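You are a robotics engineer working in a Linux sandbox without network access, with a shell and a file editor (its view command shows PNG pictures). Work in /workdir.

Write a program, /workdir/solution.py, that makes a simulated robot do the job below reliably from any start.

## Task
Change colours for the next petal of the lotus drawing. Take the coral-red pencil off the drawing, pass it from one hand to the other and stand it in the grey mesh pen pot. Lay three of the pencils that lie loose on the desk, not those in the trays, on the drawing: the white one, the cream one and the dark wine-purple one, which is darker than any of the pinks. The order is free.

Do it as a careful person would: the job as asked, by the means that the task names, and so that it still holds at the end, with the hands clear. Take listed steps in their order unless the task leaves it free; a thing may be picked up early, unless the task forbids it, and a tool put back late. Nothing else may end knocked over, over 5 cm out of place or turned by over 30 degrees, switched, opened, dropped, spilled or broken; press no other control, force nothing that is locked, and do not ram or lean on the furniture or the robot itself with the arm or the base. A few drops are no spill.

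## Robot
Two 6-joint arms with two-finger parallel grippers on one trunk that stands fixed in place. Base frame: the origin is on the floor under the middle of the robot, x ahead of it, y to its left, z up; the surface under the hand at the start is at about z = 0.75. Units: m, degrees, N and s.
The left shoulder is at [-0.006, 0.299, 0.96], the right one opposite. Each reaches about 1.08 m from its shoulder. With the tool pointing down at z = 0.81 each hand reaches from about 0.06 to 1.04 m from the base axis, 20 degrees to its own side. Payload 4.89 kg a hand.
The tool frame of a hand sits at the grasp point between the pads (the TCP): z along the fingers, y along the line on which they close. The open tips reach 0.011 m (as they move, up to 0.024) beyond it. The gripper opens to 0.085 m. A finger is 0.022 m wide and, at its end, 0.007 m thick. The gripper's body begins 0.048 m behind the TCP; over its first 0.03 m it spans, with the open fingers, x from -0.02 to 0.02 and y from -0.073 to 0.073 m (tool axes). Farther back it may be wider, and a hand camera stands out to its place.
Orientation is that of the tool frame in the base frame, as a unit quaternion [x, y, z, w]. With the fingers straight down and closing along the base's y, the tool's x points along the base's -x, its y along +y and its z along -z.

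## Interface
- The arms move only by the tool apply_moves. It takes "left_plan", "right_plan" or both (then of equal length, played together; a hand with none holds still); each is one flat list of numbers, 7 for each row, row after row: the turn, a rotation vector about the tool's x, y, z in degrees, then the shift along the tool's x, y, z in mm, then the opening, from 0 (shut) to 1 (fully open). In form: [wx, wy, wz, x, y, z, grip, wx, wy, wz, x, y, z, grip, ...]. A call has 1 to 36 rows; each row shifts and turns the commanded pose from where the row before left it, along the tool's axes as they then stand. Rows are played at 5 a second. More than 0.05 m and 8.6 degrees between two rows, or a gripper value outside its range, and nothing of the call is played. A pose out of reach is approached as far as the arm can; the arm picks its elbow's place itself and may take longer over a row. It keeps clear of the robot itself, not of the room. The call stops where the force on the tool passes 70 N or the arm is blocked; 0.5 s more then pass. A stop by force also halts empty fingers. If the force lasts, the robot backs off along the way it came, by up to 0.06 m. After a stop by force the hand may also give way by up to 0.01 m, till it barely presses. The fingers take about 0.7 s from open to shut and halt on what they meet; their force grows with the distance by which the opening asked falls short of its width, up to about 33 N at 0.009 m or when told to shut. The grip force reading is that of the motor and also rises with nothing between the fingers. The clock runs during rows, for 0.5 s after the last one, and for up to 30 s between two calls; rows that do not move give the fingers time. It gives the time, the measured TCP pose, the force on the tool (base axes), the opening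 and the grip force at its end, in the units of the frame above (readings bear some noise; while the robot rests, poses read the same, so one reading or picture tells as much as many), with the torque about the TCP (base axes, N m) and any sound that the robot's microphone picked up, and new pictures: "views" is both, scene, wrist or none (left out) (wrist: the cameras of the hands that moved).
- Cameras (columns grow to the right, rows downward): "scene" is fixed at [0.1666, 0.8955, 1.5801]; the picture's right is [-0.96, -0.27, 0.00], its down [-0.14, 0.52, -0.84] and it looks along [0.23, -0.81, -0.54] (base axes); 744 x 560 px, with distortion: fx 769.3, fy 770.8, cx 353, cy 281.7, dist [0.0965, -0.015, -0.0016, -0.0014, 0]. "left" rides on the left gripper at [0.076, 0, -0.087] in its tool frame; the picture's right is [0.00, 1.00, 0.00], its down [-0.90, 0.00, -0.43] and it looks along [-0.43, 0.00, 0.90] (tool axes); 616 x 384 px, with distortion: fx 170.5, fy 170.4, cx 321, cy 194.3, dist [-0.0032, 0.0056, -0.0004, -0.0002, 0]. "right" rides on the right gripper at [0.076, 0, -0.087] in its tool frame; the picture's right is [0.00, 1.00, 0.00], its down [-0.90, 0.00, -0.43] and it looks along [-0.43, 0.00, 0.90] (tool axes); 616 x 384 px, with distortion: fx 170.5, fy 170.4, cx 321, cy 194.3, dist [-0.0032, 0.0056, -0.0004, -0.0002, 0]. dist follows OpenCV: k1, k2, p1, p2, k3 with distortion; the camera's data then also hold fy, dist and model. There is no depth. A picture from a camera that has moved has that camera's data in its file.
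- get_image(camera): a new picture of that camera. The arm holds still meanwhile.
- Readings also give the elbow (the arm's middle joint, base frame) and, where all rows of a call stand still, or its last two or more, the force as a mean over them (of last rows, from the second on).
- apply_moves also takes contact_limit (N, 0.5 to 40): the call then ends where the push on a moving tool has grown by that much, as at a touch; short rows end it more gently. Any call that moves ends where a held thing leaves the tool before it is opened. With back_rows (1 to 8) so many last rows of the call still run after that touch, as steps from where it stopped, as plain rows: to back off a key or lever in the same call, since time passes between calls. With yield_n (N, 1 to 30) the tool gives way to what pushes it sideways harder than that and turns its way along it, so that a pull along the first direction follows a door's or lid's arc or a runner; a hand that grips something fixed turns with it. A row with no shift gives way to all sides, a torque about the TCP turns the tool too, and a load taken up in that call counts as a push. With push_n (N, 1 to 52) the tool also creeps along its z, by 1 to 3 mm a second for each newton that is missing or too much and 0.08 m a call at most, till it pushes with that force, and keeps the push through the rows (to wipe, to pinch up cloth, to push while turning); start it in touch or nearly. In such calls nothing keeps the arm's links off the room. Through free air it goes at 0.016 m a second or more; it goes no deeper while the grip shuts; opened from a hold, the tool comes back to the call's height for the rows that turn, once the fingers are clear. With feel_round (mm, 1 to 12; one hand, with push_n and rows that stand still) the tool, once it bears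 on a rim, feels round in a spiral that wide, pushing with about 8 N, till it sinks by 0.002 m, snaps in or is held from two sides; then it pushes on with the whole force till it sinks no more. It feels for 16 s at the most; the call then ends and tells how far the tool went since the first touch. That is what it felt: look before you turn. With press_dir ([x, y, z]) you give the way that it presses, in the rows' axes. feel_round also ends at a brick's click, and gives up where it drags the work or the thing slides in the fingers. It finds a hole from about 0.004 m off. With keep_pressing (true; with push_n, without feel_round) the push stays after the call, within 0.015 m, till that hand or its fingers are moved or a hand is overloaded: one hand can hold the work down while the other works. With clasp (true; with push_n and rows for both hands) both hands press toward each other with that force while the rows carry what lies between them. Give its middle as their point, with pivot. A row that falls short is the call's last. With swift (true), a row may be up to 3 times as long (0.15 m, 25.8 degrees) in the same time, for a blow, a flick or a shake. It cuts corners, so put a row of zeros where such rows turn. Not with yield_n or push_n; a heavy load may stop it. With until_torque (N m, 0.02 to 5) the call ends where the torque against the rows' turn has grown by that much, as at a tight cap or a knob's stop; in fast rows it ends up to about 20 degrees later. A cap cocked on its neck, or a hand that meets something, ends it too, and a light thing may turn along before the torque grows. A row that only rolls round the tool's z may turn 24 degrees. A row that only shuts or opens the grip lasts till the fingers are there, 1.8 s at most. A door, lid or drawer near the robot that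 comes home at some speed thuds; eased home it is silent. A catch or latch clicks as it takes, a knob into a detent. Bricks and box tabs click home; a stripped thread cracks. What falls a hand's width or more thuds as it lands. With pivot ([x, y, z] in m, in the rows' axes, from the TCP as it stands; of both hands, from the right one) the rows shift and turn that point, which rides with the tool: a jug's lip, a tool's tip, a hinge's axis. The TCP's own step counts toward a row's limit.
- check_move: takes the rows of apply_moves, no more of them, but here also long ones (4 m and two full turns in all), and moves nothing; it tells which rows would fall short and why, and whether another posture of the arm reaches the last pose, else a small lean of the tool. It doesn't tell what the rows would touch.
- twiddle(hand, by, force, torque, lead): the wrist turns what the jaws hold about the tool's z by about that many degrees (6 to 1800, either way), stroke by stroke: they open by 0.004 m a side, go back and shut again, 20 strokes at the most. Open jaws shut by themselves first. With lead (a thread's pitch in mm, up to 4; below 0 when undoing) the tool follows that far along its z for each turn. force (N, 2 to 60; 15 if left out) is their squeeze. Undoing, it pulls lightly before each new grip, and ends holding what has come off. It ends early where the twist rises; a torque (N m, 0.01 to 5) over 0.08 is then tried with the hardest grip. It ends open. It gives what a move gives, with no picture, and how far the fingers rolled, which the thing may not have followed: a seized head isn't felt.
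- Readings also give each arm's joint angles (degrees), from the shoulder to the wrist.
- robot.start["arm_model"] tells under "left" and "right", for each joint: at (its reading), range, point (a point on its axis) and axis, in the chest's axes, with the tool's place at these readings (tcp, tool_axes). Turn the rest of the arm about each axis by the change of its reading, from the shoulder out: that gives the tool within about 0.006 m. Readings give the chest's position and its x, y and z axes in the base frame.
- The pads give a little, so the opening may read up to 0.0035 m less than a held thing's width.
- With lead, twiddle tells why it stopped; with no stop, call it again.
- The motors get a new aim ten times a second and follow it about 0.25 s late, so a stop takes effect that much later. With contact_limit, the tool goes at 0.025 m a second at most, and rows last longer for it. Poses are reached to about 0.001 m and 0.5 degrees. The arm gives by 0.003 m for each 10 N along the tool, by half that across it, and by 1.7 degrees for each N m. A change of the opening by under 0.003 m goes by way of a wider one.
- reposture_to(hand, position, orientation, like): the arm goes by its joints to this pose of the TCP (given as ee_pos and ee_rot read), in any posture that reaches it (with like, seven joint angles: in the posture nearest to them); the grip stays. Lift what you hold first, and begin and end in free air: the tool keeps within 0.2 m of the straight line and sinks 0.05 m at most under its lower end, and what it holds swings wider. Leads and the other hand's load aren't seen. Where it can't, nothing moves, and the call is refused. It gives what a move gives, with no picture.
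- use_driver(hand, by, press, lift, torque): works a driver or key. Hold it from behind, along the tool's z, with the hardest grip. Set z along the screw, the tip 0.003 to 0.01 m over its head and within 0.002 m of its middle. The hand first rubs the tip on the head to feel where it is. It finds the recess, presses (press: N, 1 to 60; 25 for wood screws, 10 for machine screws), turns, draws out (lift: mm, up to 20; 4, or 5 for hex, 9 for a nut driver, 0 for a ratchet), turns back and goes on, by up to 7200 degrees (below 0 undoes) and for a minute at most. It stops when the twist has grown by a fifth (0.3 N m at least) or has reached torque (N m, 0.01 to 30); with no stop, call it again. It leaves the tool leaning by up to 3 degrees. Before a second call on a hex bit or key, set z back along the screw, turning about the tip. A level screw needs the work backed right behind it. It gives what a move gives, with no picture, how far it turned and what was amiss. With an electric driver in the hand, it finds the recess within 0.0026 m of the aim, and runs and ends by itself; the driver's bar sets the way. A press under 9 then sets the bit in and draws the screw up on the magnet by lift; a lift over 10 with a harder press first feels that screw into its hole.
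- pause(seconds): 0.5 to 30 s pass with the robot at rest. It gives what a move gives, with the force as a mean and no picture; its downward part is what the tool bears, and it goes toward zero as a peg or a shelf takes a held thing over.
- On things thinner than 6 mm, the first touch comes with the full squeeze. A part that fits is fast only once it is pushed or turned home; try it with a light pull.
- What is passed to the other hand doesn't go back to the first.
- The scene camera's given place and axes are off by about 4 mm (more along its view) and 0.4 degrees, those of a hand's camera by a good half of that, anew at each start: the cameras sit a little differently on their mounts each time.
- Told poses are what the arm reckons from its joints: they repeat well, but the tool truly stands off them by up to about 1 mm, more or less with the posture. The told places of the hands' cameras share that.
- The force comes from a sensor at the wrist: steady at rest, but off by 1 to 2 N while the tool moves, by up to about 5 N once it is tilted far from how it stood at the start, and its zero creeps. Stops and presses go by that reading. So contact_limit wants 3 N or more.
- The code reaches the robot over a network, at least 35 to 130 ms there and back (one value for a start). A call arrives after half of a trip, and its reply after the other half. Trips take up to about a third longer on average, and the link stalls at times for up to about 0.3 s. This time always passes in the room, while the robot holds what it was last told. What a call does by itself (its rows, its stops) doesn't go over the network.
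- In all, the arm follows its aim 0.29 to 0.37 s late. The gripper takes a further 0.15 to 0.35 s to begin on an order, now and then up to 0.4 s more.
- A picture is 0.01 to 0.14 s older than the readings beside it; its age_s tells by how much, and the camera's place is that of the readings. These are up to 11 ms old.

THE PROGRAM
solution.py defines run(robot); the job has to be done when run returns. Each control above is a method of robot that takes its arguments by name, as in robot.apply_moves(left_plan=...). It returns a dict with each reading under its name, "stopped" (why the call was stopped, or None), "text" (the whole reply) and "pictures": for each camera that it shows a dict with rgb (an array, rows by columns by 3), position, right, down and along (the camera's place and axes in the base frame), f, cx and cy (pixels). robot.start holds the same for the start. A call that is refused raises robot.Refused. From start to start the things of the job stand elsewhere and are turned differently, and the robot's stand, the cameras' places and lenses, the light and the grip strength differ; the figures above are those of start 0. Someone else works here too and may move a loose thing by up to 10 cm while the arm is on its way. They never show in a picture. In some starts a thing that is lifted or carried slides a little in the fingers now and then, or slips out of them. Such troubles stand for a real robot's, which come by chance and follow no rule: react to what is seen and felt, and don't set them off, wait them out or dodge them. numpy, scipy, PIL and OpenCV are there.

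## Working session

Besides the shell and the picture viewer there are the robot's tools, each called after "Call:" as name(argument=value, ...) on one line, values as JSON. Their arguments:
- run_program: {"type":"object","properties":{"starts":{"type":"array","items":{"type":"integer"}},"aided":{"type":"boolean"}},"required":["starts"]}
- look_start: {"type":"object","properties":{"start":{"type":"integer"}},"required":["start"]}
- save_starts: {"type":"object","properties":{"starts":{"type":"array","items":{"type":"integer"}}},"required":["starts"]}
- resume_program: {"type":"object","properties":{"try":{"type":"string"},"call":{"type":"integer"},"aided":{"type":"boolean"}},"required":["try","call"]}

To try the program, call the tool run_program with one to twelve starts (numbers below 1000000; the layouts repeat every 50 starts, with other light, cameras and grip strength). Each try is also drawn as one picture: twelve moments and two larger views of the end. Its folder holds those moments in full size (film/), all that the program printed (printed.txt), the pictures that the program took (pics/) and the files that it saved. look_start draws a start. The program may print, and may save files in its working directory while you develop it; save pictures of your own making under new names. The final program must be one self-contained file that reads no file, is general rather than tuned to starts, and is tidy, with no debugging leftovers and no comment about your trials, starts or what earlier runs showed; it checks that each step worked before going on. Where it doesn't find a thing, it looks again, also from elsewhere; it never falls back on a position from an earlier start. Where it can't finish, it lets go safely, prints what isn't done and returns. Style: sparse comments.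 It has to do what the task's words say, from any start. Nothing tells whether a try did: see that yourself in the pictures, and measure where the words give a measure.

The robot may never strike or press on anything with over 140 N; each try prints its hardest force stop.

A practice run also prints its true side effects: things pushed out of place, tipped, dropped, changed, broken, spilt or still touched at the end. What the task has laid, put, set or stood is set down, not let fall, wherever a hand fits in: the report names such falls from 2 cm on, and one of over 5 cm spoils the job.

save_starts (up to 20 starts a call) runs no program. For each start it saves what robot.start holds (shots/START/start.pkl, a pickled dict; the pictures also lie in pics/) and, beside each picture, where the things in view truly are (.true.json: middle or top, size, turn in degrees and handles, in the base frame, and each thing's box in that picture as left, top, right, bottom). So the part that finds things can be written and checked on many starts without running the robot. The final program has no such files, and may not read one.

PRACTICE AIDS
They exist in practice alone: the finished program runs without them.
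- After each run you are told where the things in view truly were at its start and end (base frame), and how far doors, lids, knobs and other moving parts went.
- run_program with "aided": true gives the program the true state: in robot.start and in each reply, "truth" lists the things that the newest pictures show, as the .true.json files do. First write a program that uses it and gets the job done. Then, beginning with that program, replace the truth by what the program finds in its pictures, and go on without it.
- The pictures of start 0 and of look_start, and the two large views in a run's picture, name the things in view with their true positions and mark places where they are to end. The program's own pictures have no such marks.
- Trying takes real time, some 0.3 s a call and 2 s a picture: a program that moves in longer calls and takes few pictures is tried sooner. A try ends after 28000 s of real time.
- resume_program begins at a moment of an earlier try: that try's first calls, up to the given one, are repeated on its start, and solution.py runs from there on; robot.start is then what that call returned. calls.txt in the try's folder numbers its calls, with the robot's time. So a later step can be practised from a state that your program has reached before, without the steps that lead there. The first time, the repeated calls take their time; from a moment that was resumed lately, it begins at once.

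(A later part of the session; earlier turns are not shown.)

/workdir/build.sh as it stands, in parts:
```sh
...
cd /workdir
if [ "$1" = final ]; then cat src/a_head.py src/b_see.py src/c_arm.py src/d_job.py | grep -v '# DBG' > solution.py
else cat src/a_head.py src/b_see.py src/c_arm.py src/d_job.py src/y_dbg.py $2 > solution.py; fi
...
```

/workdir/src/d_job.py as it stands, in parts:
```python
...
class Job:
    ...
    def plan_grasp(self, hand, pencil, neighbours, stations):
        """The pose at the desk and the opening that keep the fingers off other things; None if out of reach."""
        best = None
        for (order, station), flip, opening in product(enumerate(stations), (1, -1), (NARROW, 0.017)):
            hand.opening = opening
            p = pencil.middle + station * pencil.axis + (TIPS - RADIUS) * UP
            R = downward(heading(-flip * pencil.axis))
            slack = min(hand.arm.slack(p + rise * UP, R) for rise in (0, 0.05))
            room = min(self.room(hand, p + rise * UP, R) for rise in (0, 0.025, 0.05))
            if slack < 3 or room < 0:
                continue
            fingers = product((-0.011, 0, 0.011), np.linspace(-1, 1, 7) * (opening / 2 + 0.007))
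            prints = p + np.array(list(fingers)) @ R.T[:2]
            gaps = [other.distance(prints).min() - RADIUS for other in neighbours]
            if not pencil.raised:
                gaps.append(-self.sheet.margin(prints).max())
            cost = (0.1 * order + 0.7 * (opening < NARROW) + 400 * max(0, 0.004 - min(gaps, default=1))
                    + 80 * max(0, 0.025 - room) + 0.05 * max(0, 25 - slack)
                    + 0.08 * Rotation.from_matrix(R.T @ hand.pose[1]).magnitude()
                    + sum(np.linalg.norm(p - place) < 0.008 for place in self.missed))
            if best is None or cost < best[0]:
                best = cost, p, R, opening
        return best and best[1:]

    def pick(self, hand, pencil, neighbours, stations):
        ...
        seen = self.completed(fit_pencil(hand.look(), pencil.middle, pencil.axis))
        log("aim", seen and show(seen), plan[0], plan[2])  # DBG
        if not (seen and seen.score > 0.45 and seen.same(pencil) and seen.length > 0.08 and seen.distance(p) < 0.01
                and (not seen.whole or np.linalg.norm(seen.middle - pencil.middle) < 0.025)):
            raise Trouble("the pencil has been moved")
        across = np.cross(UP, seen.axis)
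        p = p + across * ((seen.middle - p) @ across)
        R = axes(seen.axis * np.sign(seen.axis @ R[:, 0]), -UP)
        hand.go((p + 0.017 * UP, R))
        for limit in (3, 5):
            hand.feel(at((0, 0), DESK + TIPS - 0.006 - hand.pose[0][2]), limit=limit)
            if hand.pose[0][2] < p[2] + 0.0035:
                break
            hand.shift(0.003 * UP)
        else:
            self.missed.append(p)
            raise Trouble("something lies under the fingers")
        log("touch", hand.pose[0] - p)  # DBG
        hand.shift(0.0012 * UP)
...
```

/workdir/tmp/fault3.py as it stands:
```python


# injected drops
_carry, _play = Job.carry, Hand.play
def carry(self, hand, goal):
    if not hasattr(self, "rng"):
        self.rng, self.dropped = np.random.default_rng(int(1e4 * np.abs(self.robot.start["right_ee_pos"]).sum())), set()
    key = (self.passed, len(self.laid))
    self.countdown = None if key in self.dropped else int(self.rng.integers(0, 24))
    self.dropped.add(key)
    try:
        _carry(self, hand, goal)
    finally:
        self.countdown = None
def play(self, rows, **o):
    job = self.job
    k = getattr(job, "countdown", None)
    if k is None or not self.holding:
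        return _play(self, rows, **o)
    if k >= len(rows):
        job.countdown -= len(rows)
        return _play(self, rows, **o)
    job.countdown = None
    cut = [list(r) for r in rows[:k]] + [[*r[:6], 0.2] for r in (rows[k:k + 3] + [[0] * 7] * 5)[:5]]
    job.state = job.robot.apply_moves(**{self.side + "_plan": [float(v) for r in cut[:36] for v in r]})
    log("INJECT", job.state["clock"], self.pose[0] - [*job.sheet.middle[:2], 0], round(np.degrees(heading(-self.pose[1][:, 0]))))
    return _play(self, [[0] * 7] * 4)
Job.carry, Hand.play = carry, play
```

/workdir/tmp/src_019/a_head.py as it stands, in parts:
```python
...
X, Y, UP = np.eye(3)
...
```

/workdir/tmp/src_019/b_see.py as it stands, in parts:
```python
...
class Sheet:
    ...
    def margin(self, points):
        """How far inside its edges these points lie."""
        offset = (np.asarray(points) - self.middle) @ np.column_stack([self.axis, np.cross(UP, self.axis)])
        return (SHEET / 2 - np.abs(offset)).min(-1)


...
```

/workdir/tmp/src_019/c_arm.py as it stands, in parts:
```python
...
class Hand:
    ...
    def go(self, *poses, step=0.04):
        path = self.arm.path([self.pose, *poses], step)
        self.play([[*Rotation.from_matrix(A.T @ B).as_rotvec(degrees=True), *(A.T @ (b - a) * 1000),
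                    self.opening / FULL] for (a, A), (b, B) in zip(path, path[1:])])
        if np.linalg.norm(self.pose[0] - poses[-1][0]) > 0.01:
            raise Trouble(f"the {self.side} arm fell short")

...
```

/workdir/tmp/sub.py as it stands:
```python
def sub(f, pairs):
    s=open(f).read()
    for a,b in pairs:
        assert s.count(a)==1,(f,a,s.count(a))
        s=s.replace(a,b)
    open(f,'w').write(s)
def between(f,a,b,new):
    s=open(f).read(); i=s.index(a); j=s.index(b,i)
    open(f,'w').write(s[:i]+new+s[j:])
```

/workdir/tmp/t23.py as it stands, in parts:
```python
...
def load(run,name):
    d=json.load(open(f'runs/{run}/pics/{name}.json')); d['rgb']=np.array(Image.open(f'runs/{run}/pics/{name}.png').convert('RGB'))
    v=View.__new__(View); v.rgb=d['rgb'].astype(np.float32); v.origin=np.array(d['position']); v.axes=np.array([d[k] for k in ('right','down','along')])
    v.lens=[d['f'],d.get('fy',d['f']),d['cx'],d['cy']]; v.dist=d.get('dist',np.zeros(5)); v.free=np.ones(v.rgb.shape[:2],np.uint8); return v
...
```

Call:
run_program(starts=[42,45,40,37,21,12])

```text
start 42: the program ran to its end; ended at 238 s after 151 calls; force stops 1, the hardest at 70 N; side effects: cream pencil was let fall 2 cm into its place; picture: runs/020_start42/film.png
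truly, at the start (base frame, m): neon coral pencil middle [0.879, -0.265, 0.776], turned -104.0 degrees; pen pot middle [0.588, 0.221, 0.799], turned 111.0 degrees; white pencil middle [0.408, -0.359, 0.754], turned 119.0 degrees; lotus drawing middle [0.896, -0.172, 0.772], its own corners [[0.726, -0.084, 0.772], [0.766, -0.312, 0.772], [1.066, -0.26, 0.772], [1.026, -0.032, 0.772]], 100% lying open; cream pencil middle [0.518, -0.001, 0.754], turned 139.0 degrees; mulberry pencil middle [0.513, -0.345, 0.754], turned -97.0 degrees; pumpkin pencil middle [0.717, 0.09, 0.757], turned -104.0 degrees; blush pencil middle [0.725, 0.089, 0.757], turned -104.0 degrees; amber pencil middle [0.706, -0.01, 0.754], turned -12.0 degrees; burnt umber pencil middle [0.702, -0.026, 0.754], turned -12.0 degrees; peach pencil middle [0.733, 0.086, 0.757], turned -104.0 degrees; salmon pencil middle [0.741, 0.084, 0.757], turned -104.0 degrees; lemon yellow pencil middle [0.707, -0.045, 0.754], turned -11.0 degrees; sunflower pencil middle [0.713, -0.037, 0.754], turned -11.0 degrees; yellow ochre pencil middle [0.727, -0.023, 0.754], turned -12.0 degrees; jasmine yellow pencil middle [0.788, 0.072, 0.757], turned -104.0 degrees
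truly, at the end (base frame, m): neon coral pencil middle [0.587, 0.236, 0.827], turned -86.0 degrees; pen pot middle [0.588, 0.22, 0.799], turned 111.0 degrees; white pencil middle [0.876, -0.174, 0.776], turned -170.0 degrees; lotus drawing middle [0.896, -0.172, 0.772], its own corners [[0.726, -0.084, 0.772], [0.766, -0.312, 0.772], [1.066, -0.26, 0.772], [1.026, -0.032, 0.772]], 100% lying open; cream pencil middle [0.857, -0.138, 0.776], turned -170.0 degrees; mulberry pencil middle [0.871, -0.217, 0.776], turned -170.0 degrees; tangerine pencil middle [0.626, -0.496, 0.754], turned -88.0 degrees; magenta pencil middle [0.652, -0.488, 0.754], turned -91.0 degrees; rose pink pencil middle [0.678, -0.48, 0.754], turned -87.0 degrees; binder clip middle [0.697, 0.538, 0.757], turned -60.0 degrees
truly, parts that move: binder clip's jaw turns from 0 (shut) to 40 (open) degrees: -0 at the start, -0 to -0 on the way, -0 at the end; sketchbook cover turns from 0 (shut) to 185 (open) degrees: -0 at the start, -0 to -0 on the way, -0 at the end; swatch book cover turns from 0 (shut) to 185 (open) degrees: -0 at the start, -0 to -0 on the way, -0 at the end; binder clip's jaw turns from 0 (shut) to 40 (open) degrees: -0 at the start, -0 to -0 on the way, -0 at the end; binder clip's jaw turns from 0 (shut) to 40 (open) degrees: -0 at the start, -0 to -0 on the way, -0 at the end
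Trying again: the pencil slipped out of the right hand.
Trying again: the pencil slipped out of the right hand.
Trying again: the right arm was stopped.

start 45: the program ran to its end; ended at 222 s after 140 calls; force stops 0; side effects: none; picture: runs/020_start45/film.png
truly, at the start (base frame, m): neon coral pencil middle [0.879, -0.215, 0.776], turned -104.0 degrees; pen pot middle [0.439, 0.259, 0.799], turned 62.0 degrees; white pencil middle [0.493, -0.261, 0.754], turned 93.0 degrees; lotus drawing middle [0.896, -0.122, 0.772], its own corners [[0.726, -0.034, 0.772], [0.766, -0.262, 0.772], [1.066, -0.21, 0.772], [1.026, 0.018, 0.772]], 100% lying open; cream pencil middle [0.573, -0.019, 0.754], turned -74.0 degrees; mulberry pencil middle [0.408, -0.051, 0.754], turned 78.0 degrees; fuchsia pencil middle [0.636, -0.106, 0.754], turned -89.0 degrees; carmine pencil middle [0.657, -0.12, 0.754], turned -92.0 degrees; pumpkin pencil middle [0.717, 0.14, 0.757], turned -104.0 degrees; blush pencil middle [0.725, 0.139, 0.757], turned -104.0 degrees; peach pencil middle [0.733, 0.136, 0.757], turned -104.0 degrees; salmon pencil middle [0.741, 0.134, 0.757], turned -104.0 degrees; tangerine pencil middle [0.626, -0.446, 0.754], turned -88.0 degrees; amber pencil middle [0.706, 0.04, 0.754], turned -12.0 degrees; magenta pencil middle [0.652, -0.438, 0.754], turned -91.0 degrees; burnt umber pencil middle [0.702, 0.024, 0.754], turned -12.0 degrees
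truly, at the end (base frame, m): neon coral pencil middle [0.439, 0.274, 0.826], turned -85.0 degrees; pen pot middle [0.439, 0.258, 0.799], turned 62.0 degrees; white pencil middle [0.873, -0.126, 0.776], turned 10.0 degrees; lotus drawing middle [0.896, -0.122, 0.772], its own corners [[0.726, -0.035, 0.772], [0.766, -0.262, 0.772], [1.066, -0.21, 0.772], [1.026, 0.018, 0.772]], 100% lying open; cream pencil middle [0.801, -0.181, 0.776], turned -170.0 degrees; mulberry pencil middle [0.858, -0.09, 0.776], turned 10.0 degrees; tangerine pencil middle [0.626, -0.446, 0.754], turned -88.0 degrees; magenta pencil middle [0.652, -0.438, 0.754], turned -91.0 degrees; eraser middle [0.7, -0.6, 0.756], turned -65.0 degrees; rose pink pencil middle [0.678, -0.43, 0.754], turned -87.0 degrees
truly, parts that move: binder clip's jaw turns from 0 (shut) to 40 (open) degrees: -0 at the start, -0 to -0 on the way, -0 at the end; sketchbook cover turns from 0 (shut) to 185 (open) degrees: -0 at the start, -0 to -0 on the way, -0 at the end; swatch book cover turns from 0 (shut) to 185 (open) degrees: -0 at the start, -0 to -0 on the way, -0 at the end
Trying again: the pencil slipped out of the right hand.
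Trying again: the pencil slipped out of the right hand.

start 40: the program ran to its end; ended at 240 s after 143 calls; force stops 0; side effects: none; picture: runs/020_start40/film.png
truly, at the start (base frame, m): neon coral pencil middle [0.829, -0.215, 0.776], turned -104.0 degrees; pen pot middle [0.549, 0.193, 0.799], turned -168.0 degrees; white pencil middle [0.42, -0.057, 0.754], turned -23.0 degrees; lotus drawing middle [0.846, -0.122, 0.772], its own corners [[0.676, -0.034, 0.772], [0.716, -0.262, 0.772], [1.016, -0.21, 0.772], [0.976, 0.018, 0.772]], 100% lying open; cream pencil middle [0.332, 0.087, 0.754], turned -163.0 degrees; mulberry pencil middle [0.37, -0.151, 0.754], turned -21.0 degrees; rose pink pencil middle [0.628, -0.43, 0.754], turned -87.0 degrees; magenta pencil middle [0.602, -0.438, 0.754], turned -91.0 degrees; jet black pencil middle [0.739, -0.416, 0.768], turned 93.0 degrees; spruce pencil middle [0.726, -0.304, 0.754], turned 28.0 degrees; tangerine pencil middle [0.576, -0.446, 0.754], turned -88.0 degrees; peat pencil middle [0.747, -0.415, 0.768], turned 93.0 degrees; olive green pencil middle [0.742, -0.328, 0.754], turned 21.0 degrees; iron grey pencil middle [0.755, -0.416, 0.768], turned 93.0 degrees; soot pencil middle [0.763, -0.414, 0.768], turned 93.0 degrees; leaf green pencil middle [0.753, -0.313, 0.754], turned 21.0 degrees
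truly, at the end (base frame, m): neon coral pencil middle [0.55, 0.208, 0.826], turned -87.0 degrees; pen pot middle [0.549, 0.192, 0.799], turned -168.0 degrees; white pencil middle [0.811, -0.13, 0.776], turned 10.0 degrees; lotus drawing middle [0.846, -0.122, 0.772], its own corners [[0.676, -0.035, 0.772], [0.716, -0.262, 0.772], [1.017, -0.209, 0.772], [0.977, 0.018, 0.772]], 100% lying open; cream pencil middle [0.813, -0.088, 0.776], turned -170.0 degrees; mulberry pencil middle [0.821, -0.169, 0.776], turned 10.0 degrees; tangerine pencil middle [0.576, -0.446, 0.754], turned -88.0 degrees; magenta pencil middle [0.602, -0.438, 0.754], turned -91.0 degrees; eraser middle [0.65, -0.6, 0.756], turned -65.0 degrees; binder clip middle [0.647, 0.588, 0.757], turned -60.0 degrees; rose pink pencil middle [0.628, -0.43, 0.754], turned -87.0 degrees; blending stump middle [0.589, -0.76, 0.755], turned -82.0 degrees
truly, parts that move: binder clip's jaw turns from 0 (shut) to 40 (open) degrees: -0 at the start, -0 to -0 on the way, -0 at the end; binder clip's jaw turns from 0 (shut) to 40 (open) degrees: -0 at the start, -0 to -0 on the way, -0 at the end; sketchbook cover turns from 0 (shut) to 185 (open) degrees: -0 at the start, -0 to -0 on the way, -0 at the end; binder clip's jaw turns from 0 (shut) to 40 (open) degrees: -0 at the start, -0 to -0 on the way, -0 at the end; swatch book cover turns from 0 (shut) to 185 (open) degrees: -0 at the start, -0 to -0 on the way, -0 at the end
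Trying again: the pencil slipped out of the right hand.
Trying again: the pencil slipped out of the right hand.

start 37: the program ran to its end; ended at 222 s after 142 calls; force stops 0; side effects: none; picture: runs/020_start37/film.png
truly, at the start (base frame, m): neon coral pencil middle [0.879, -0.165, 0.776], turned -104.0 degrees; pen pot middle [0.556, 0.497, 0.799], turned 117.0 degrees; white pencil middle [0.457, -0.142, 0.754], turned 49.0 degrees; lotus drawing middle [0.896, -0.072, 0.772], its own corners [[0.726, 0.016, 0.772], [0.766, -0.212, 0.772], [1.066, -0.159, 0.772], [1.026, 0.068, 0.772]], 100% lying open; cream pencil middle [0.482, 0.255, 0.754], turned 37.0 degrees; mulberry pencil middle [0.404, 0.109, 0.754], turned -14.0 degrees; fuchsia pencil middle [0.636, -0.056, 0.754], turned -89.0 degrees; carmine pencil middle [0.657, -0.07, 0.754], turned -92.0 degrees
truly, at the end (base frame, m): neon coral pencil middle [0.555, 0.512, 0.826], turned -86.0 degrees; pen pot middle [0.556, 0.496, 0.799], turned 117.0 degrees; white pencil middle [0.855, -0.069, 0.776], turned 5.0 degrees; lotus drawing middle [0.896, -0.072, 0.772], its own corners [[0.727, 0.017, 0.772], [0.765, -0.211, 0.772], [1.066, -0.16, 0.772], [1.027, 0.068, 0.772]], 100% lying open; cream pencil middle [0.871, -0.116, 0.776], turned 9.0 degrees; mulberry pencil middle [0.865, -0.037, 0.776], turned 9.0 degrees; tangerine pencil middle [0.626, -0.396, 0.754], turned -88.0 degrees; blending stump middle [0.639, -0.71, 0.755], turned -82.0 degrees; eraser middle [0.7, -0.55, 0.756], turned -65.0 degrees; magenta pencil middle [0.652, -0.388, 0.754], turned -91.0 degrees; binder clip's jaw middle [0.701, 0.641, 0.766], turned to -0.0 degrees (shut 0.0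, open 40.0)
truly, parts that move: binder clip's jaw turns from 0 (shut) to 40 (open) degrees: -0 at the start, -0 to -0 on the way, -0 at the end; sketchbook cover turns from 0 (shut) to 185 (open) degrees: -0 at the start, -0 to -0 on the way, -0 at the end; swatch book cover turns from 0 (shut) to 185 (open) degrees: -0 at the start, -0 to -0 on the way, -0 at the end; binder clip's jaw turns from 0 (shut) to 40 (open) degrees: -0 at the start, -0 to -0 on the way, -0 at the end; binder clip's jaw turns from 0 (shut) to 40 (open) degrees: -0 at the start, -0 to -0 on the way, -0 at the end
Trying again: the pencil slipped out of the right hand.
Trying again: the pencil slipped out of the right hand.

start 21: the program ran to its end; ended at 215 s after 141 calls; force stops 0; side effects: white pencil was let fall 2 cm into its place; picture: runs/020_start21/film.png
truly, at the start (base frame, m): neon coral pencil middle [0.929, -0.165, 0.776], turned -104.0 degrees; pen pot middle [0.42, 0.395, 0.799], turned -123.0 degrees; white pencil middle [0.57, -0.381, 0.754], turned -110.0 degrees; lotus drawing middle [0.946, -0.072, 0.772], its own corners [[0.776, 0.016, 0.772], [0.816, -0.212, 0.772], [1.116, -0.16, 0.772], [1.076, 0.068, 0.772]], 100% lying open; cream pencil middle [0.485, 0.079, 0.754], turned -128.0 degrees; mulberry pencil middle [0.629, -0.145, 0.754], turned -87.0 degrees; pumpkin pencil middle [0.767, 0.19, 0.757], turned -104.0 degrees; blush pencil middle [0.775, 0.189, 0.757], turned -104.0 degrees; peach pencil middle [0.783, 0.186, 0.757], turned -104.0 degrees; salmon pencil middle [0.791, 0.184, 0.757], turned -104.0 degrees; amber pencil middle [0.756, 0.09, 0.754], turned -12.0 degrees; burnt umber pencil middle [0.752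, 0.074, 0.754], turned -12.0 degrees; sunflower pencil middle [0.763, 0.063, 0.754], turned -11.0 degrees; lemon yellow pencil middle [0.757, 0.055, 0.754], turned -11.0 degrees; yellow ochre pencil middle [0.777, 0.077, 0.754], turned -12.0 degrees; jasmine yellow pencil middle [0.838, 0.172, 0.757], turned -104.0 degrees
truly, at the end (base frame, m): neon coral pencil middle [0.422, 0.41, 0.826], turned -90.0 degrees; pen pot middle [0.421, 0.393, 0.799], turned -123.0 degrees; white pencil middle [0.898, -0.084, 0.776], turned -170.0 degrees; lotus drawing middle [0.947, -0.069, 0.772], its own corners [[0.778, 0.021, 0.772], [0.815, -0.207, 0.772], [1.116, -0.158, 0.772], [1.079, 0.07, 0.772]], 100% lying open; cream pencil middle [0.912, -0.134, 0.776], turned -171.0 degrees; mulberry pencil middle [0.895, -0.054, 0.776], turned -170.0 degrees
truly, parts that move: sketchbook cover turns from 0 (shut) to 185 (open) degrees: -0 at the start, -0 to -0 on the way, -0 at the end; binder clip's jaw turns from 0 (shut) to 40 (open) degrees: -0 at the start, -0 to -0 on the way, -0 at the end; swatch book cover turns from 0 (shut) to 185 (open) degrees: -0 at the start, -0 to -0 on the way, -0 at the end
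Trying again: the pencil slipped out of the right hand.
Trying again: the pencil slipped out of the right hand.

start 12: the program ran to its end; ended at 243 s after 154 calls; force stops 0; side effects: none; picture: runs/020_start12/film.png
truly, at the start (base frame, m): neon coral pencil middle [0.879, -0.265, 0.776], turned -104.0 degrees; pen pot middle [0.612, 0.364, 0.799], turned 115.0 degrees; white pencil middle [0.468, -0.319, 0.754], turned 70.0 degrees; lotus drawing middle [0.896, -0.172, 0.772], its own corners [[0.726, -0.084, 0.772], [0.766, -0.312, 0.772], [1.066, -0.26, 0.772], [1.026, -0.032, 0.772]], 100% lying open; cream pencil middle [0.496, 0.031, 0.754], turned 45.0 degrees; mulberry pencil middle [0.53, -0.327, 0.754], turned 93.0 degrees; magenta pencil middle [0.652, -0.488, 0.754], turned -91.0 degrees; tangerine pencil middle [0.626, -0.496, 0.754], turned -88.0 degrees; rose pink pencil middle [0.678, -0.48, 0.754], turned -87.0 degrees; spruce pencil middle [0.776, -0.354, 0.754], turned 28.0 degrees; jet black pencil middle [0.789, -0.466, 0.768], turned 93.0 degrees; olive green pencil middle [0.792, -0.378, 0.754], turned 21.0 degrees; peat pencil middle [0.797, -0.465, 0.768], turned 93.0 degrees; carmine pencil middle [0.657, -0.17, 0.754], turned -92.0 degrees; iron grey pencil middle [0.805, -0.466, 0.768], turned 93.0 degrees; leaf green pencil middle [0.803, -0.363, 0.754], turned 21.0 degrees
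truly, at the end (base frame, m): neon coral pencil middle [0.614, 0.379, 0.826], turned -92.0 degrees; pen pot middle [0.612, 0.363, 0.799], turned 115.0 degrees; white pencil middle [0.859, -0.174, 0.776], turned 10.0 degrees; lotus drawing middle [0.896, -0.172, 0.772], its own corners [[0.726, -0.085, 0.772], [0.766, -0.312, 0.772], [1.066, -0.259, 0.772], [1.026, -0.032, 0.772]], 100% lying open; cream pencil middle [0.873, -0.213, 0.776], turned 10.0 degrees; mulberry pencil middle [0.853, -0.136, 0.776], turned 10.0 degrees; tangerine pencil middle [0.626, -0.496, 0.754], turned -88.0 degrees; magenta pencil middle [0.652, -0.488, 0.754], turned -91.0 degrees; binder clip's jaw middle [0.701, 0.541, 0.766], turned to -0.0 degrees (shut 0.0, open 40.0); rose pink pencil middle [0.678, -0.48, 0.754], turned -87.0 degrees; binder clip middle [0.697, 0.538, 0.757], turned -60.0 degrees
truly, parts that move: binder clip's jaw turns from 0 (shut) to 40 (open) degrees: -0 at the start, -0 to -0 on the way, -0 at the end; binder clip's jaw turns from 0 (shut) to 40 (open) degrees: -0 at the start, -0 to -0 on the way, -0 at the end; binder clip's jaw turns from 0 (shut) to 40 (open) degrees: -0 at the start, -0 to -0 on the way, -0 at the end; sketchbook cover turns from 0 (shut) to 185 (open) degrees: -0 at the start, -0 to -0 on the way, -0 at the end; swatch book cover turns from 0 (shut) to 185 (open) degrees: -0 at the start, -0 to -0 on the way, -0 at the end
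Trying again: the pencil slipped out of the right hand.
Trying again: the pencil slipped out of the right hand.
Trying again: something lies under the fingers.
```

```bash
cd /workdir && for s in 42 21 12; do echo == $s; grep -nE "INJECT|TROUBLE|down|touch|laid|aim pale|aim wine|^stop|near pale" runs/020_start$s/log.txt | grep -v "as much as was asked" | cut -c1-190 ; done
```

```text
== 42
29:touch [ 0.0001 -0.0002  0.0014]
46:  near pale [ 0.406 -0.357  0.754] -61° L174 w7.0 c[255 255 251] h-4.41 l3.39 a1.00 s0.89 W True
49:aim pale [ 0.408 -0.358  0.754] -61° L174 w7.0 c[182 174 170] h-0.55 l3.68 a1.00 s0.91 W [ 0.4058 -0.3573  0.7744] 0.022
51:touch [ 0.0004  0.0001 -0.0001]
52:INJECT 106.6 [-0.0558 -0.0421  0.8157] 18
53:TROUBLE 108.6 the pencil slipped out of the right hand
62:aim pale [ 0.835 -0.22   0.776] 19° L160 w5.0 c[165 161 161] h0.12 l3.95 a0.00 s0.73 W [ 0.8216 -0.2242  0.7964] 0.022
64:touch [ 0.001  -0.0003  0.0012]
68:down 0.0028000000000000247 0.0076
70:laid 0 pale [ 0.874 -0.176  0.776] 10° L169 w5.5 c[155 139 143] h0.20 l4.34 a0.00 s0.72 W
73:  near pale [ 0.515 -0.     0.754] -41° L171 w5.5 c[212 196 165] h-2.05 l4.69 a1.00 s0.92 W True
76:aim pale [0.517 0.001 0.754] -41° L173 w7.5 c[255 249 216] h-5.41 l3.52 a1.00 s0.89 W [ 0.5152 -0.0003  0.7744] 0.022
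78:touch [-0.0001  0.0008  0.0002]
79:INJECT 157.0 [-0.1322 -0.1036  0.8168] 10
80:TROUBLE 158.9 the pencil slipped out of the right hand
84:  near pale [ 0.74  -0.279  0.754] 8° L172 w5.5 c[214 205 181] h-2.75 l4.97 a1.00 s0.92 W True
87:  near pale [ 0.874 -0.176  0.776] 10° L168 w5.5 c[174 158 153] h-0.31 l4.05 a0.00 s0.78 W False
92:  near pale [ 0.74  -0.278  0.754] 9° L172 w5.5 c[224 215 185] h-3.52 l5.45 a1.00 s0.93 W True
93:  near pale [ 0.875 -0.176  0.776] 10° L172 w7.0 c[167 151 150] h-0.11 l4.07 a0.00 s0.80 W False
96:  near pale [ 0.925 -0.213  0.776] 9° L84 w5.0 c[211 203 163] h-4.55 l5.14 a0.00 s0.79 W False
98:aim pale [ 0.747 -0.278  0.754] 8° L182 w9.5 c[215 198 169] h-1.70 l3.36 a0.64 s0.81 W [ 0.7397 -0.2782  0.7744] 0.022
99:stop 170.0 stopped in row 1 (right hand): the force on the tool passed its limit at 70 N (the readings are from after the stop); the commande 0.0851 0.0215
100:TROUBLE 170.0 the right arm was stopped
104:  near pale [ 0.74  -0.279  0.754] 9° L172 w5.5 c[212 201 176] h-2.42 l4.97 a1.00 s0.92 W True
106:  near pale [ 0.874 -0.176  0.776] 10° L171 w6.0 c[171 156 153] h-0.18 l4.02 a0.00 s0.78 W False
111:  near pale [ 0.741 -0.278  0.754] 9° L172 w6.0 c[207 197 171] h-2.63 l5.37 a1.00 s0.93 W True
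112:  near pale [ 0.873 -0.176  0.776] 10° L173 w7.0 c[156 140 140] h-0.00 l4.05 a0.00 s0.79 W False
115:  near pale [ 0.926 -0.213  0.776] -171° L84 w5.0 c[198 193 150] h-8.82 l5.14 a0.00 s0.80 W False
117:aim pale [ 0.748 -0.278  0.754] 8° L184 w10.0 c[229 212 184] h-1.67 l3.35 a0.63 s0.80 W [ 0.7311 -0.2794  0.7744] 0.022
119:touch [0.0003 0.0006 0.0002]
123:down 0.0017000000000000348 0.0076
125:laid 0 pale [ 0.856 -0.139  0.776] 10° L165 w5.0 c[166 145 121] h-1.16 l3.90 a0.00 s0.82 W
130:aim wine [ 0.513 -0.346  0.754] 83° L173 w6.0 c[126  34  66] h0.36 l2.47 a1.00 s0.79 W [ 0.5109 -0.3452  0.7744] 0.022
132:touch [-0.0001  0.0003  0.    ]
136:down 0.0012999999999999678 0.0076
138:laid 0 wine [ 0.865 -0.216  0.776] 10° L165 w8.5 c[92 18 45] h0.37 l2.56 a0.00 s0.91 W
143:laid 0 pale [ 0.872 -0.177  0.776] 10° L166 w3.5 c[149 136 134] h-0.14 l3.54 a0.00 s0.82 W
145:laid 0 pale [ 0.855 -0.139  0.776] 11° L166 w6.5 c[154 138 114] h-1.50 l4.12 a0.00 s0.82 W
147:laid 0 wine [ 0.869 -0.216  0.776] 10° L174 w7.5 c[88 17 44] h0.38 l2.58 a0.00 s0.91 W
== 21
34:touch [-0.0004  0.0001  0.0009]
51:  near pale [ 0.571 -0.384  0.754] 71° L170 w6.5 c[231 230 228] h-2.49 l3.69 a1.00 s0.90 W True
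54:aim pale [ 0.571 -0.383  0.754] 71° L166 w6.5 c[238 234 231] h-0.73 l4.08 a1.00 s0.91 W [ 0.571  -0.3839  0.7744] 0.022
56:touch [-0.0003  0.0001 -0.0002]
57:INJECT 98.2 [-0.1346 -0.1038  0.8175] 25
58:TROUBLE 100.0 the pencil slipped out of the right hand
62:  near pale [ 0.791 -0.192  0.754] 24° L172 w6.5 c[185 181 179] h-0.49 l4.06 a0.99 s0.91 W True
69:  near pale [ 0.79  -0.192  0.754] 24° L172 w7.0 c[176 172 171] h-0.27 l4.02 a1.00 s0.91 W True
74:aim pale [ 0.789 -0.19   0.754] -152° L172 w8.0 c[214 207 203] h-0.47 l3.12 a0.99 s0.88 W [ 0.7897 -0.1922  0.7744] 0.022
76:touch [ 0.0003 -0.0001 -0.0002]
80:down 0.0013999999999999568 0.007
82:laid 0 pale [ 0.895 -0.089  0.776] -169° L160 w5.0 c[171 164 159] h-0.75 l4.05 a0.00 s0.76 W
85:  near pale [0.486 0.078 0.754] 52° L165 w5.5 c[216 203 173] h-2.18 l3.99 a1.00 s0.91 W True
89:aim pale [0.486 0.078 0.754] 52° L164 w6.0 c[217 204 174] h-2.26 l4.46 a1.00 s0.91 W [0.4858 0.0778 0.7744] 0.022
91:touch [ 0.0001 -0.0005 -0.0001]
92:INJECT 146.3 [-0.1569 -0.115   0.8168] 25
93:TROUBLE 148.2 the pencil slipped out of the right hand
97:  near pale [ 0.762 -0.205  0.754] 26° L172 w5.5 c[195 182 156] h-2.22 l4.59 a0.99 s0.93 W True
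101:  near pale [ 0.895 -0.09   0.776] -170° L166 w6.5 c[179 170 167] h-0.35 l4.22 a0.00 s0.79 W False
106:  near pale [ 0.762 -0.205  0.754] 26° L172 w6.0 c[201 187 155] h-2.18 l4.36 a0.99 s0.92 W True
110:  near pale [ 0.928 -0.084  0.776] -170° L92 w8.5 c[187 173 167] h-0.45 l4.05 a0.02 s0.77 W False
112:aim pale [ 0.762 -0.204  0.754] -154° L172 w7.5 c[235 223 190] h-2.63 l3.41 a0.98 s0.88 W [ 0.7617 -0.205   0.7744] 0.022
114:touch [0.0001 0.0002 0.    ]
118:down 0.0013999999999999568 0.0077
120:laid 0 pale [ 0.912 -0.136  0.776] 10° L162 w6.5 c[162 149 123] h-1.87 l4.04 a0.00 s0.82 W
126:aim wine [ 0.63  -0.148  0.754] 93° L166 w4.5 c[131  44  75] h0.36 l2.49 a1.00 s0.81 W [ 0.6307 -0.1483  0.7744] 0.022
128:touch [-0.0001  0.0001  0.    ]
132:down 0.0012999999999999678 0.0077
134:laid 0 wine [ 0.895 -0.056  0.776] 10° L168 w7.5 c[105  25  55] h0.37 l2.60 a0.00 s0.90 W
139:laid 0 pale [ 0.896 -0.089  0.776] -169° L165 w7.0 c[153 146 142] h-0.65 l4.12 a0.00 s0.69 W
141:laid 0 pale [ 0.912 -0.138  0.776] 11° L162 w5.5 c[144 131 110] h-1.58 l3.87 a0.00 s0.83 W
143:laid 0 wine [ 0.895 -0.056  0.776] 10° L168 w7.0 c[110  28  57] h0.36 l2.50 a0.00 s0.90 W
== 12
29:touch [0.0003 0.     0.001 ]
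46:  near pale [ 0.468 -0.316  0.754] -110° L168 w7.0 c[202 199 196] h-1.09 l3.53 a1.00 s0.90 W True
50:aim pale [ 0.465 -0.318  0.754] -110° L168 w6.0 c[185 181 178] h-0.53 l4.40 a1.00 s0.92 W [ 0.468  -0.3157  0.7744] 0.022
52:touch [ 0.0003 -0.     -0.0001]
53:INJECT 104.5 [-0.1199 -0.0469  0.8161] 40
54:TROUBLE 106.5 the pencil slipped out of the right hand
58:  near pale [ 0.702 -0.216  0.754] -129° L172 w6.0 c[170 166 164] h-0.39 l4.64 a0.96 s0.92 W True
63:  near pale [ 0.703 -0.216  0.754] -131° L172 w6.5 c[174 170 168] h-0.67 l4.66 a0.97 s0.92 W True
66:aim pale [ 0.699 -0.218  0.754] -130° L172 w7.0 c[198 193 190] h-0.70 l3.70 a0.97 s0.90 W [ 0.703  -0.2163  0.7744] 0.022
68:touch [-0.0003 -0.0002 -0.0001]
72:down 0.0012999999999999678 0.0075
74:laid 0 pale [ 0.867 -0.173  0.776] -168° L153 w5.0 c[125 117 112] h-0.57 l4.19 a0.00 s0.76 W
77:  near pale [0.495 0.034 0.754] -135° L163 w6.5 c[175 163 136] h-2.12 l4.00 a1.00 s0.91 W True
80:aim pale [0.494 0.033 0.754] -135° L165 w6.5 c[188 174 144] h-1.95 l4.15 a1.00 s0.91 W [0.4949 0.0343 0.7744] 0.022
82:touch [-0.0005  0.     -0.0001]
83:INJECT 157.0 [-0.1068 -0.0923  0.8149] 25
84:TROUBLE 159.0 the pencil slipped out of the right hand
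88:  near pale [ 0.749 -0.275  0.754] -155° L172 w6.0 c[186 174 148] h-2.38 l4.97 a0.99 s0.92 W True
91:  near pale [ 0.866 -0.174  0.776] -168° L156 w6.0 c[161 150 144] h-0.58 l4.32 a0.00 s0.75 W False
96:  near pale [ 0.748 -0.275  0.754] -155° L172 w6.0 c[190 179 149] h-2.55 l5.30 a0.99 s0.93 W True
97:  near pale [ 0.858 -0.176  0.776] -169° L168 w7.5 c[151 139 134] h-0.46 l4.21 a0.00 s0.79 W False
102:aim pale [ 0.752 -0.273  0.754] -155° L172 w8.0 c[228 214 187] h-1.92 l3.55 a0.97 s0.88 W [ 0.7389 -0.2796  0.7744] 0.022
105:TROUBLE 174.0 something lies under the fingers
109:  near pale [ 0.75  -0.275  0.754] -155° L172 w6.0 c[169 159 134] h-2.38 l4.86 a0.99 s0.92 W True
110:  near pale [ 0.862 -0.174  0.776] -168° L162 w6.5 c[148 139 131] h-0.85 l4.26 a0.00 s0.77 W False
117:  near pale [ 0.748 -0.276  0.754] -155° L172 w5.5 c[186 175 146] h-2.50 l5.29 a0.99 s0.93 W True
118:  near pale [ 0.858 -0.176  0.776] -168° L168 w7.5 c[147 137 131] h-0.50 l4.19 a0.00 s0.80 W False
124:aim pale [ 0.753 -0.272  0.754] -155° L172 w7.5 c[215 202 172] h-2.21 l3.46 a0.96 s0.88 W [ 0.7296 -0.2844  0.7744] 0.022
126:touch [-0.     -0.0002 -0.0001]
130:down 0.0010999999999999899 0.0071
132:laid 0 pale [ 0.87  -0.214  0.776] -170° L158 w6.5 c[127 116  99] h-1.55 l4.20 a0.00 s0.79 W
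137:aim wine [ 0.527 -0.327  0.754] -86° L168 w6.5 c[127  38  68] h0.33 l2.39 a1.00 s0.78 W [ 0.5301 -0.3222  0.7744] 0.022
139:touch [ 0.      0.0006 -0.0001]
143:down 0.0015000000000000568 0.0075
145:laid 0 wine [ 0.852 -0.133  0.776] -170° L168 w7.5 c[85 28 47] h0.33 l2.63 a0.00 s0.92 W
150:laid 0 pale [ 0.866 -0.173  0.776] 12° L154 w5.5 c[126 118 113] h-0.60 l4.19 a0.00 s0.73 W
152:laid 0 pale [ 0.871 -0.214  0.776] 11° L156 w5.5 c[138 125 106] h-1.45 l4.18 a0.00 s0.79 W
154:laid 0 wine [ 0.853 -0.133  0.776] -170° L169 w7.5 c[92 26 48] h0.34 l2.61 a0.00 s0.92 W
```

```bash
cd /workdir && sed -n 96,101p runs/020_start42/log.txt | cut -c1-420; python3 - <<'EOF'
import glob,json
for f in sorted(glob.glob('/workdir/runs/020_start42/pics/*_right.json')):
    d=json.load(open(f)); print(f[-14:-5],[round(x,3) for x in d['position']],end='; ')
EOF
```

```text
  near pale [ 0.925 -0.213  0.776] 9° L84 w5.0 c[211 203 163] h-4.55 l5.14 a0.00 s0.79 W False
PIC 25 right 168.8 0.0215 [ 0.7389 -0.2788  0.8143]
aim pale [ 0.747 -0.278  0.754] 8° L182 w9.5 c[215 198 169] h-1.70 l3.36 a0.64 s0.81 W [ 0.7397 -0.2782  0.7744] 0.022
stop 170.0 stopped in row 1 (right hand): the force on the tool passed its limit at 70 N (the readings are from after the stop); the commande 0.0851 0.0215
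TROUBLE 170.0 the right arm was stopped
PIC 26 right 174.9 0.0851 [ 0.7875 -0.268   0.9635]
000_right [0.522, -0.404, 1.25]; 010_right [0.756, -0.164, 1.133]; 012_right [0.69, -0.131, 1.08]; 014_right [0.541, -0.129, 1.082]; 017_right [0.39, -0.129, 1.081]; 019_right [0.859, -0.274, 0.994]; 022_right [0.858, -0.339, 0.923]; 035_right [0.499, -0.28, 0.884]; 063_right [0.385, -0.363, 0.974]; 065_right [0.369, -0.291, 0.902]; 081_right [0.81, -0.218, 1.05]; 084_right [0.81, -0.225, 0.996]; 086_right [0.749, -0.246, 0.923]; 094_right [0.787, -0.188, 0.903]; 101_right [0.788, -0.188, 0.944]; 104_right [0.502, -0.01, 0.975]; 106_right [0.458, 0.05, 0.903]; 120_right [0.734, -0.28, 1.051]; 123_right [0.721, -0.282, 0.974]; 125_right [0.665, -0.29, 0.902]; 130_right [0.713, -0.282, 1.051]; 133_right [0.721, -0.283, 0.974]; 135_right [0.657, -0.29, 0.902]; 143_right [0.77, -0.151, 0.903]; 150_right [0.781, -0.148, 0.945]; 152_right [0.493, -0.353, 0.974]; 154_right [0.503, -0.419, 0.901]; 164_right [0.795, -0.229, 0.904]; 171_right [0.794, -0.227, 0.945]; 173_right [0.767, -0.207, 1.133]; 175_right [0.788, -0.19, 0.945]; 177_right [0.781, -0.151, 0.945]; 180_right [0.794, -0.229, 0.944]; 
```

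```bash
cd /workdir && python3 - <<'EOF'
from PIL import Image
ims=[Image.open(f'runs/020_start42/pics/{n}_right.png').convert('RGB') for n in ('123','125')]
W,H=ims[0].size; o=Image.new('RGB',(W*2,H))
for i,im in enumerate(ims): o.paste(im,(W*i,0))
o.save('tmp/a.png')
EOF
```

```text
(no output)
```

View /workdir/tmp/a.png

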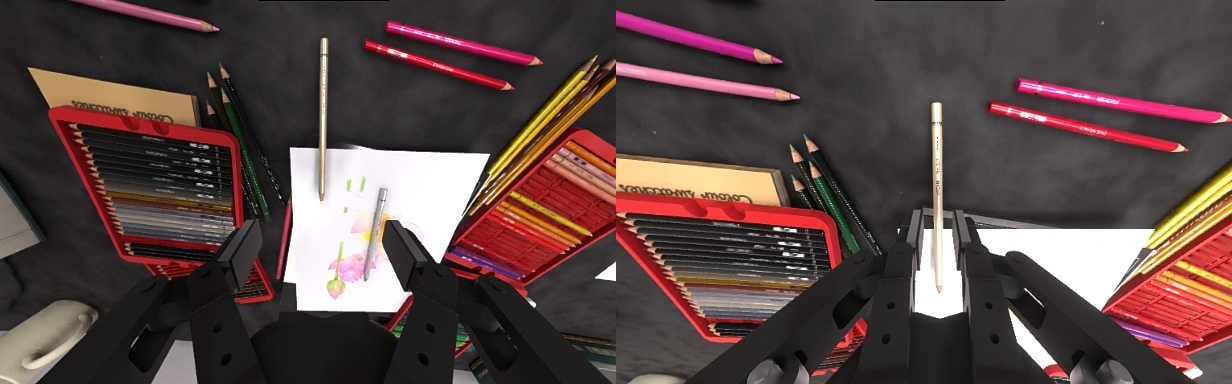

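```bash
cd /workdir && cat > tmp/e2.py <<'EOF'
from sub import sub
sub('src/d_job.py',[
('''                gaps.append(-self.sheet.margin(prints).max())
''','''                gaps.append(-self.sheet.margin(prints).max() - 0.015)
'''),
('''        hand.go((p + 0.017 * UP, R))
        for limit in (3, 5):
''','''        hand.go((p + (0.017 if pencil.raised else 0.032) * UP, R))
        for limit in (3, 5):
'''),
])
EOF
PYTHONPATH=tmp python3 tmp/e2.py; ./build.sh dev tmp/fault3.py
```

```text
1179 solution.py
```

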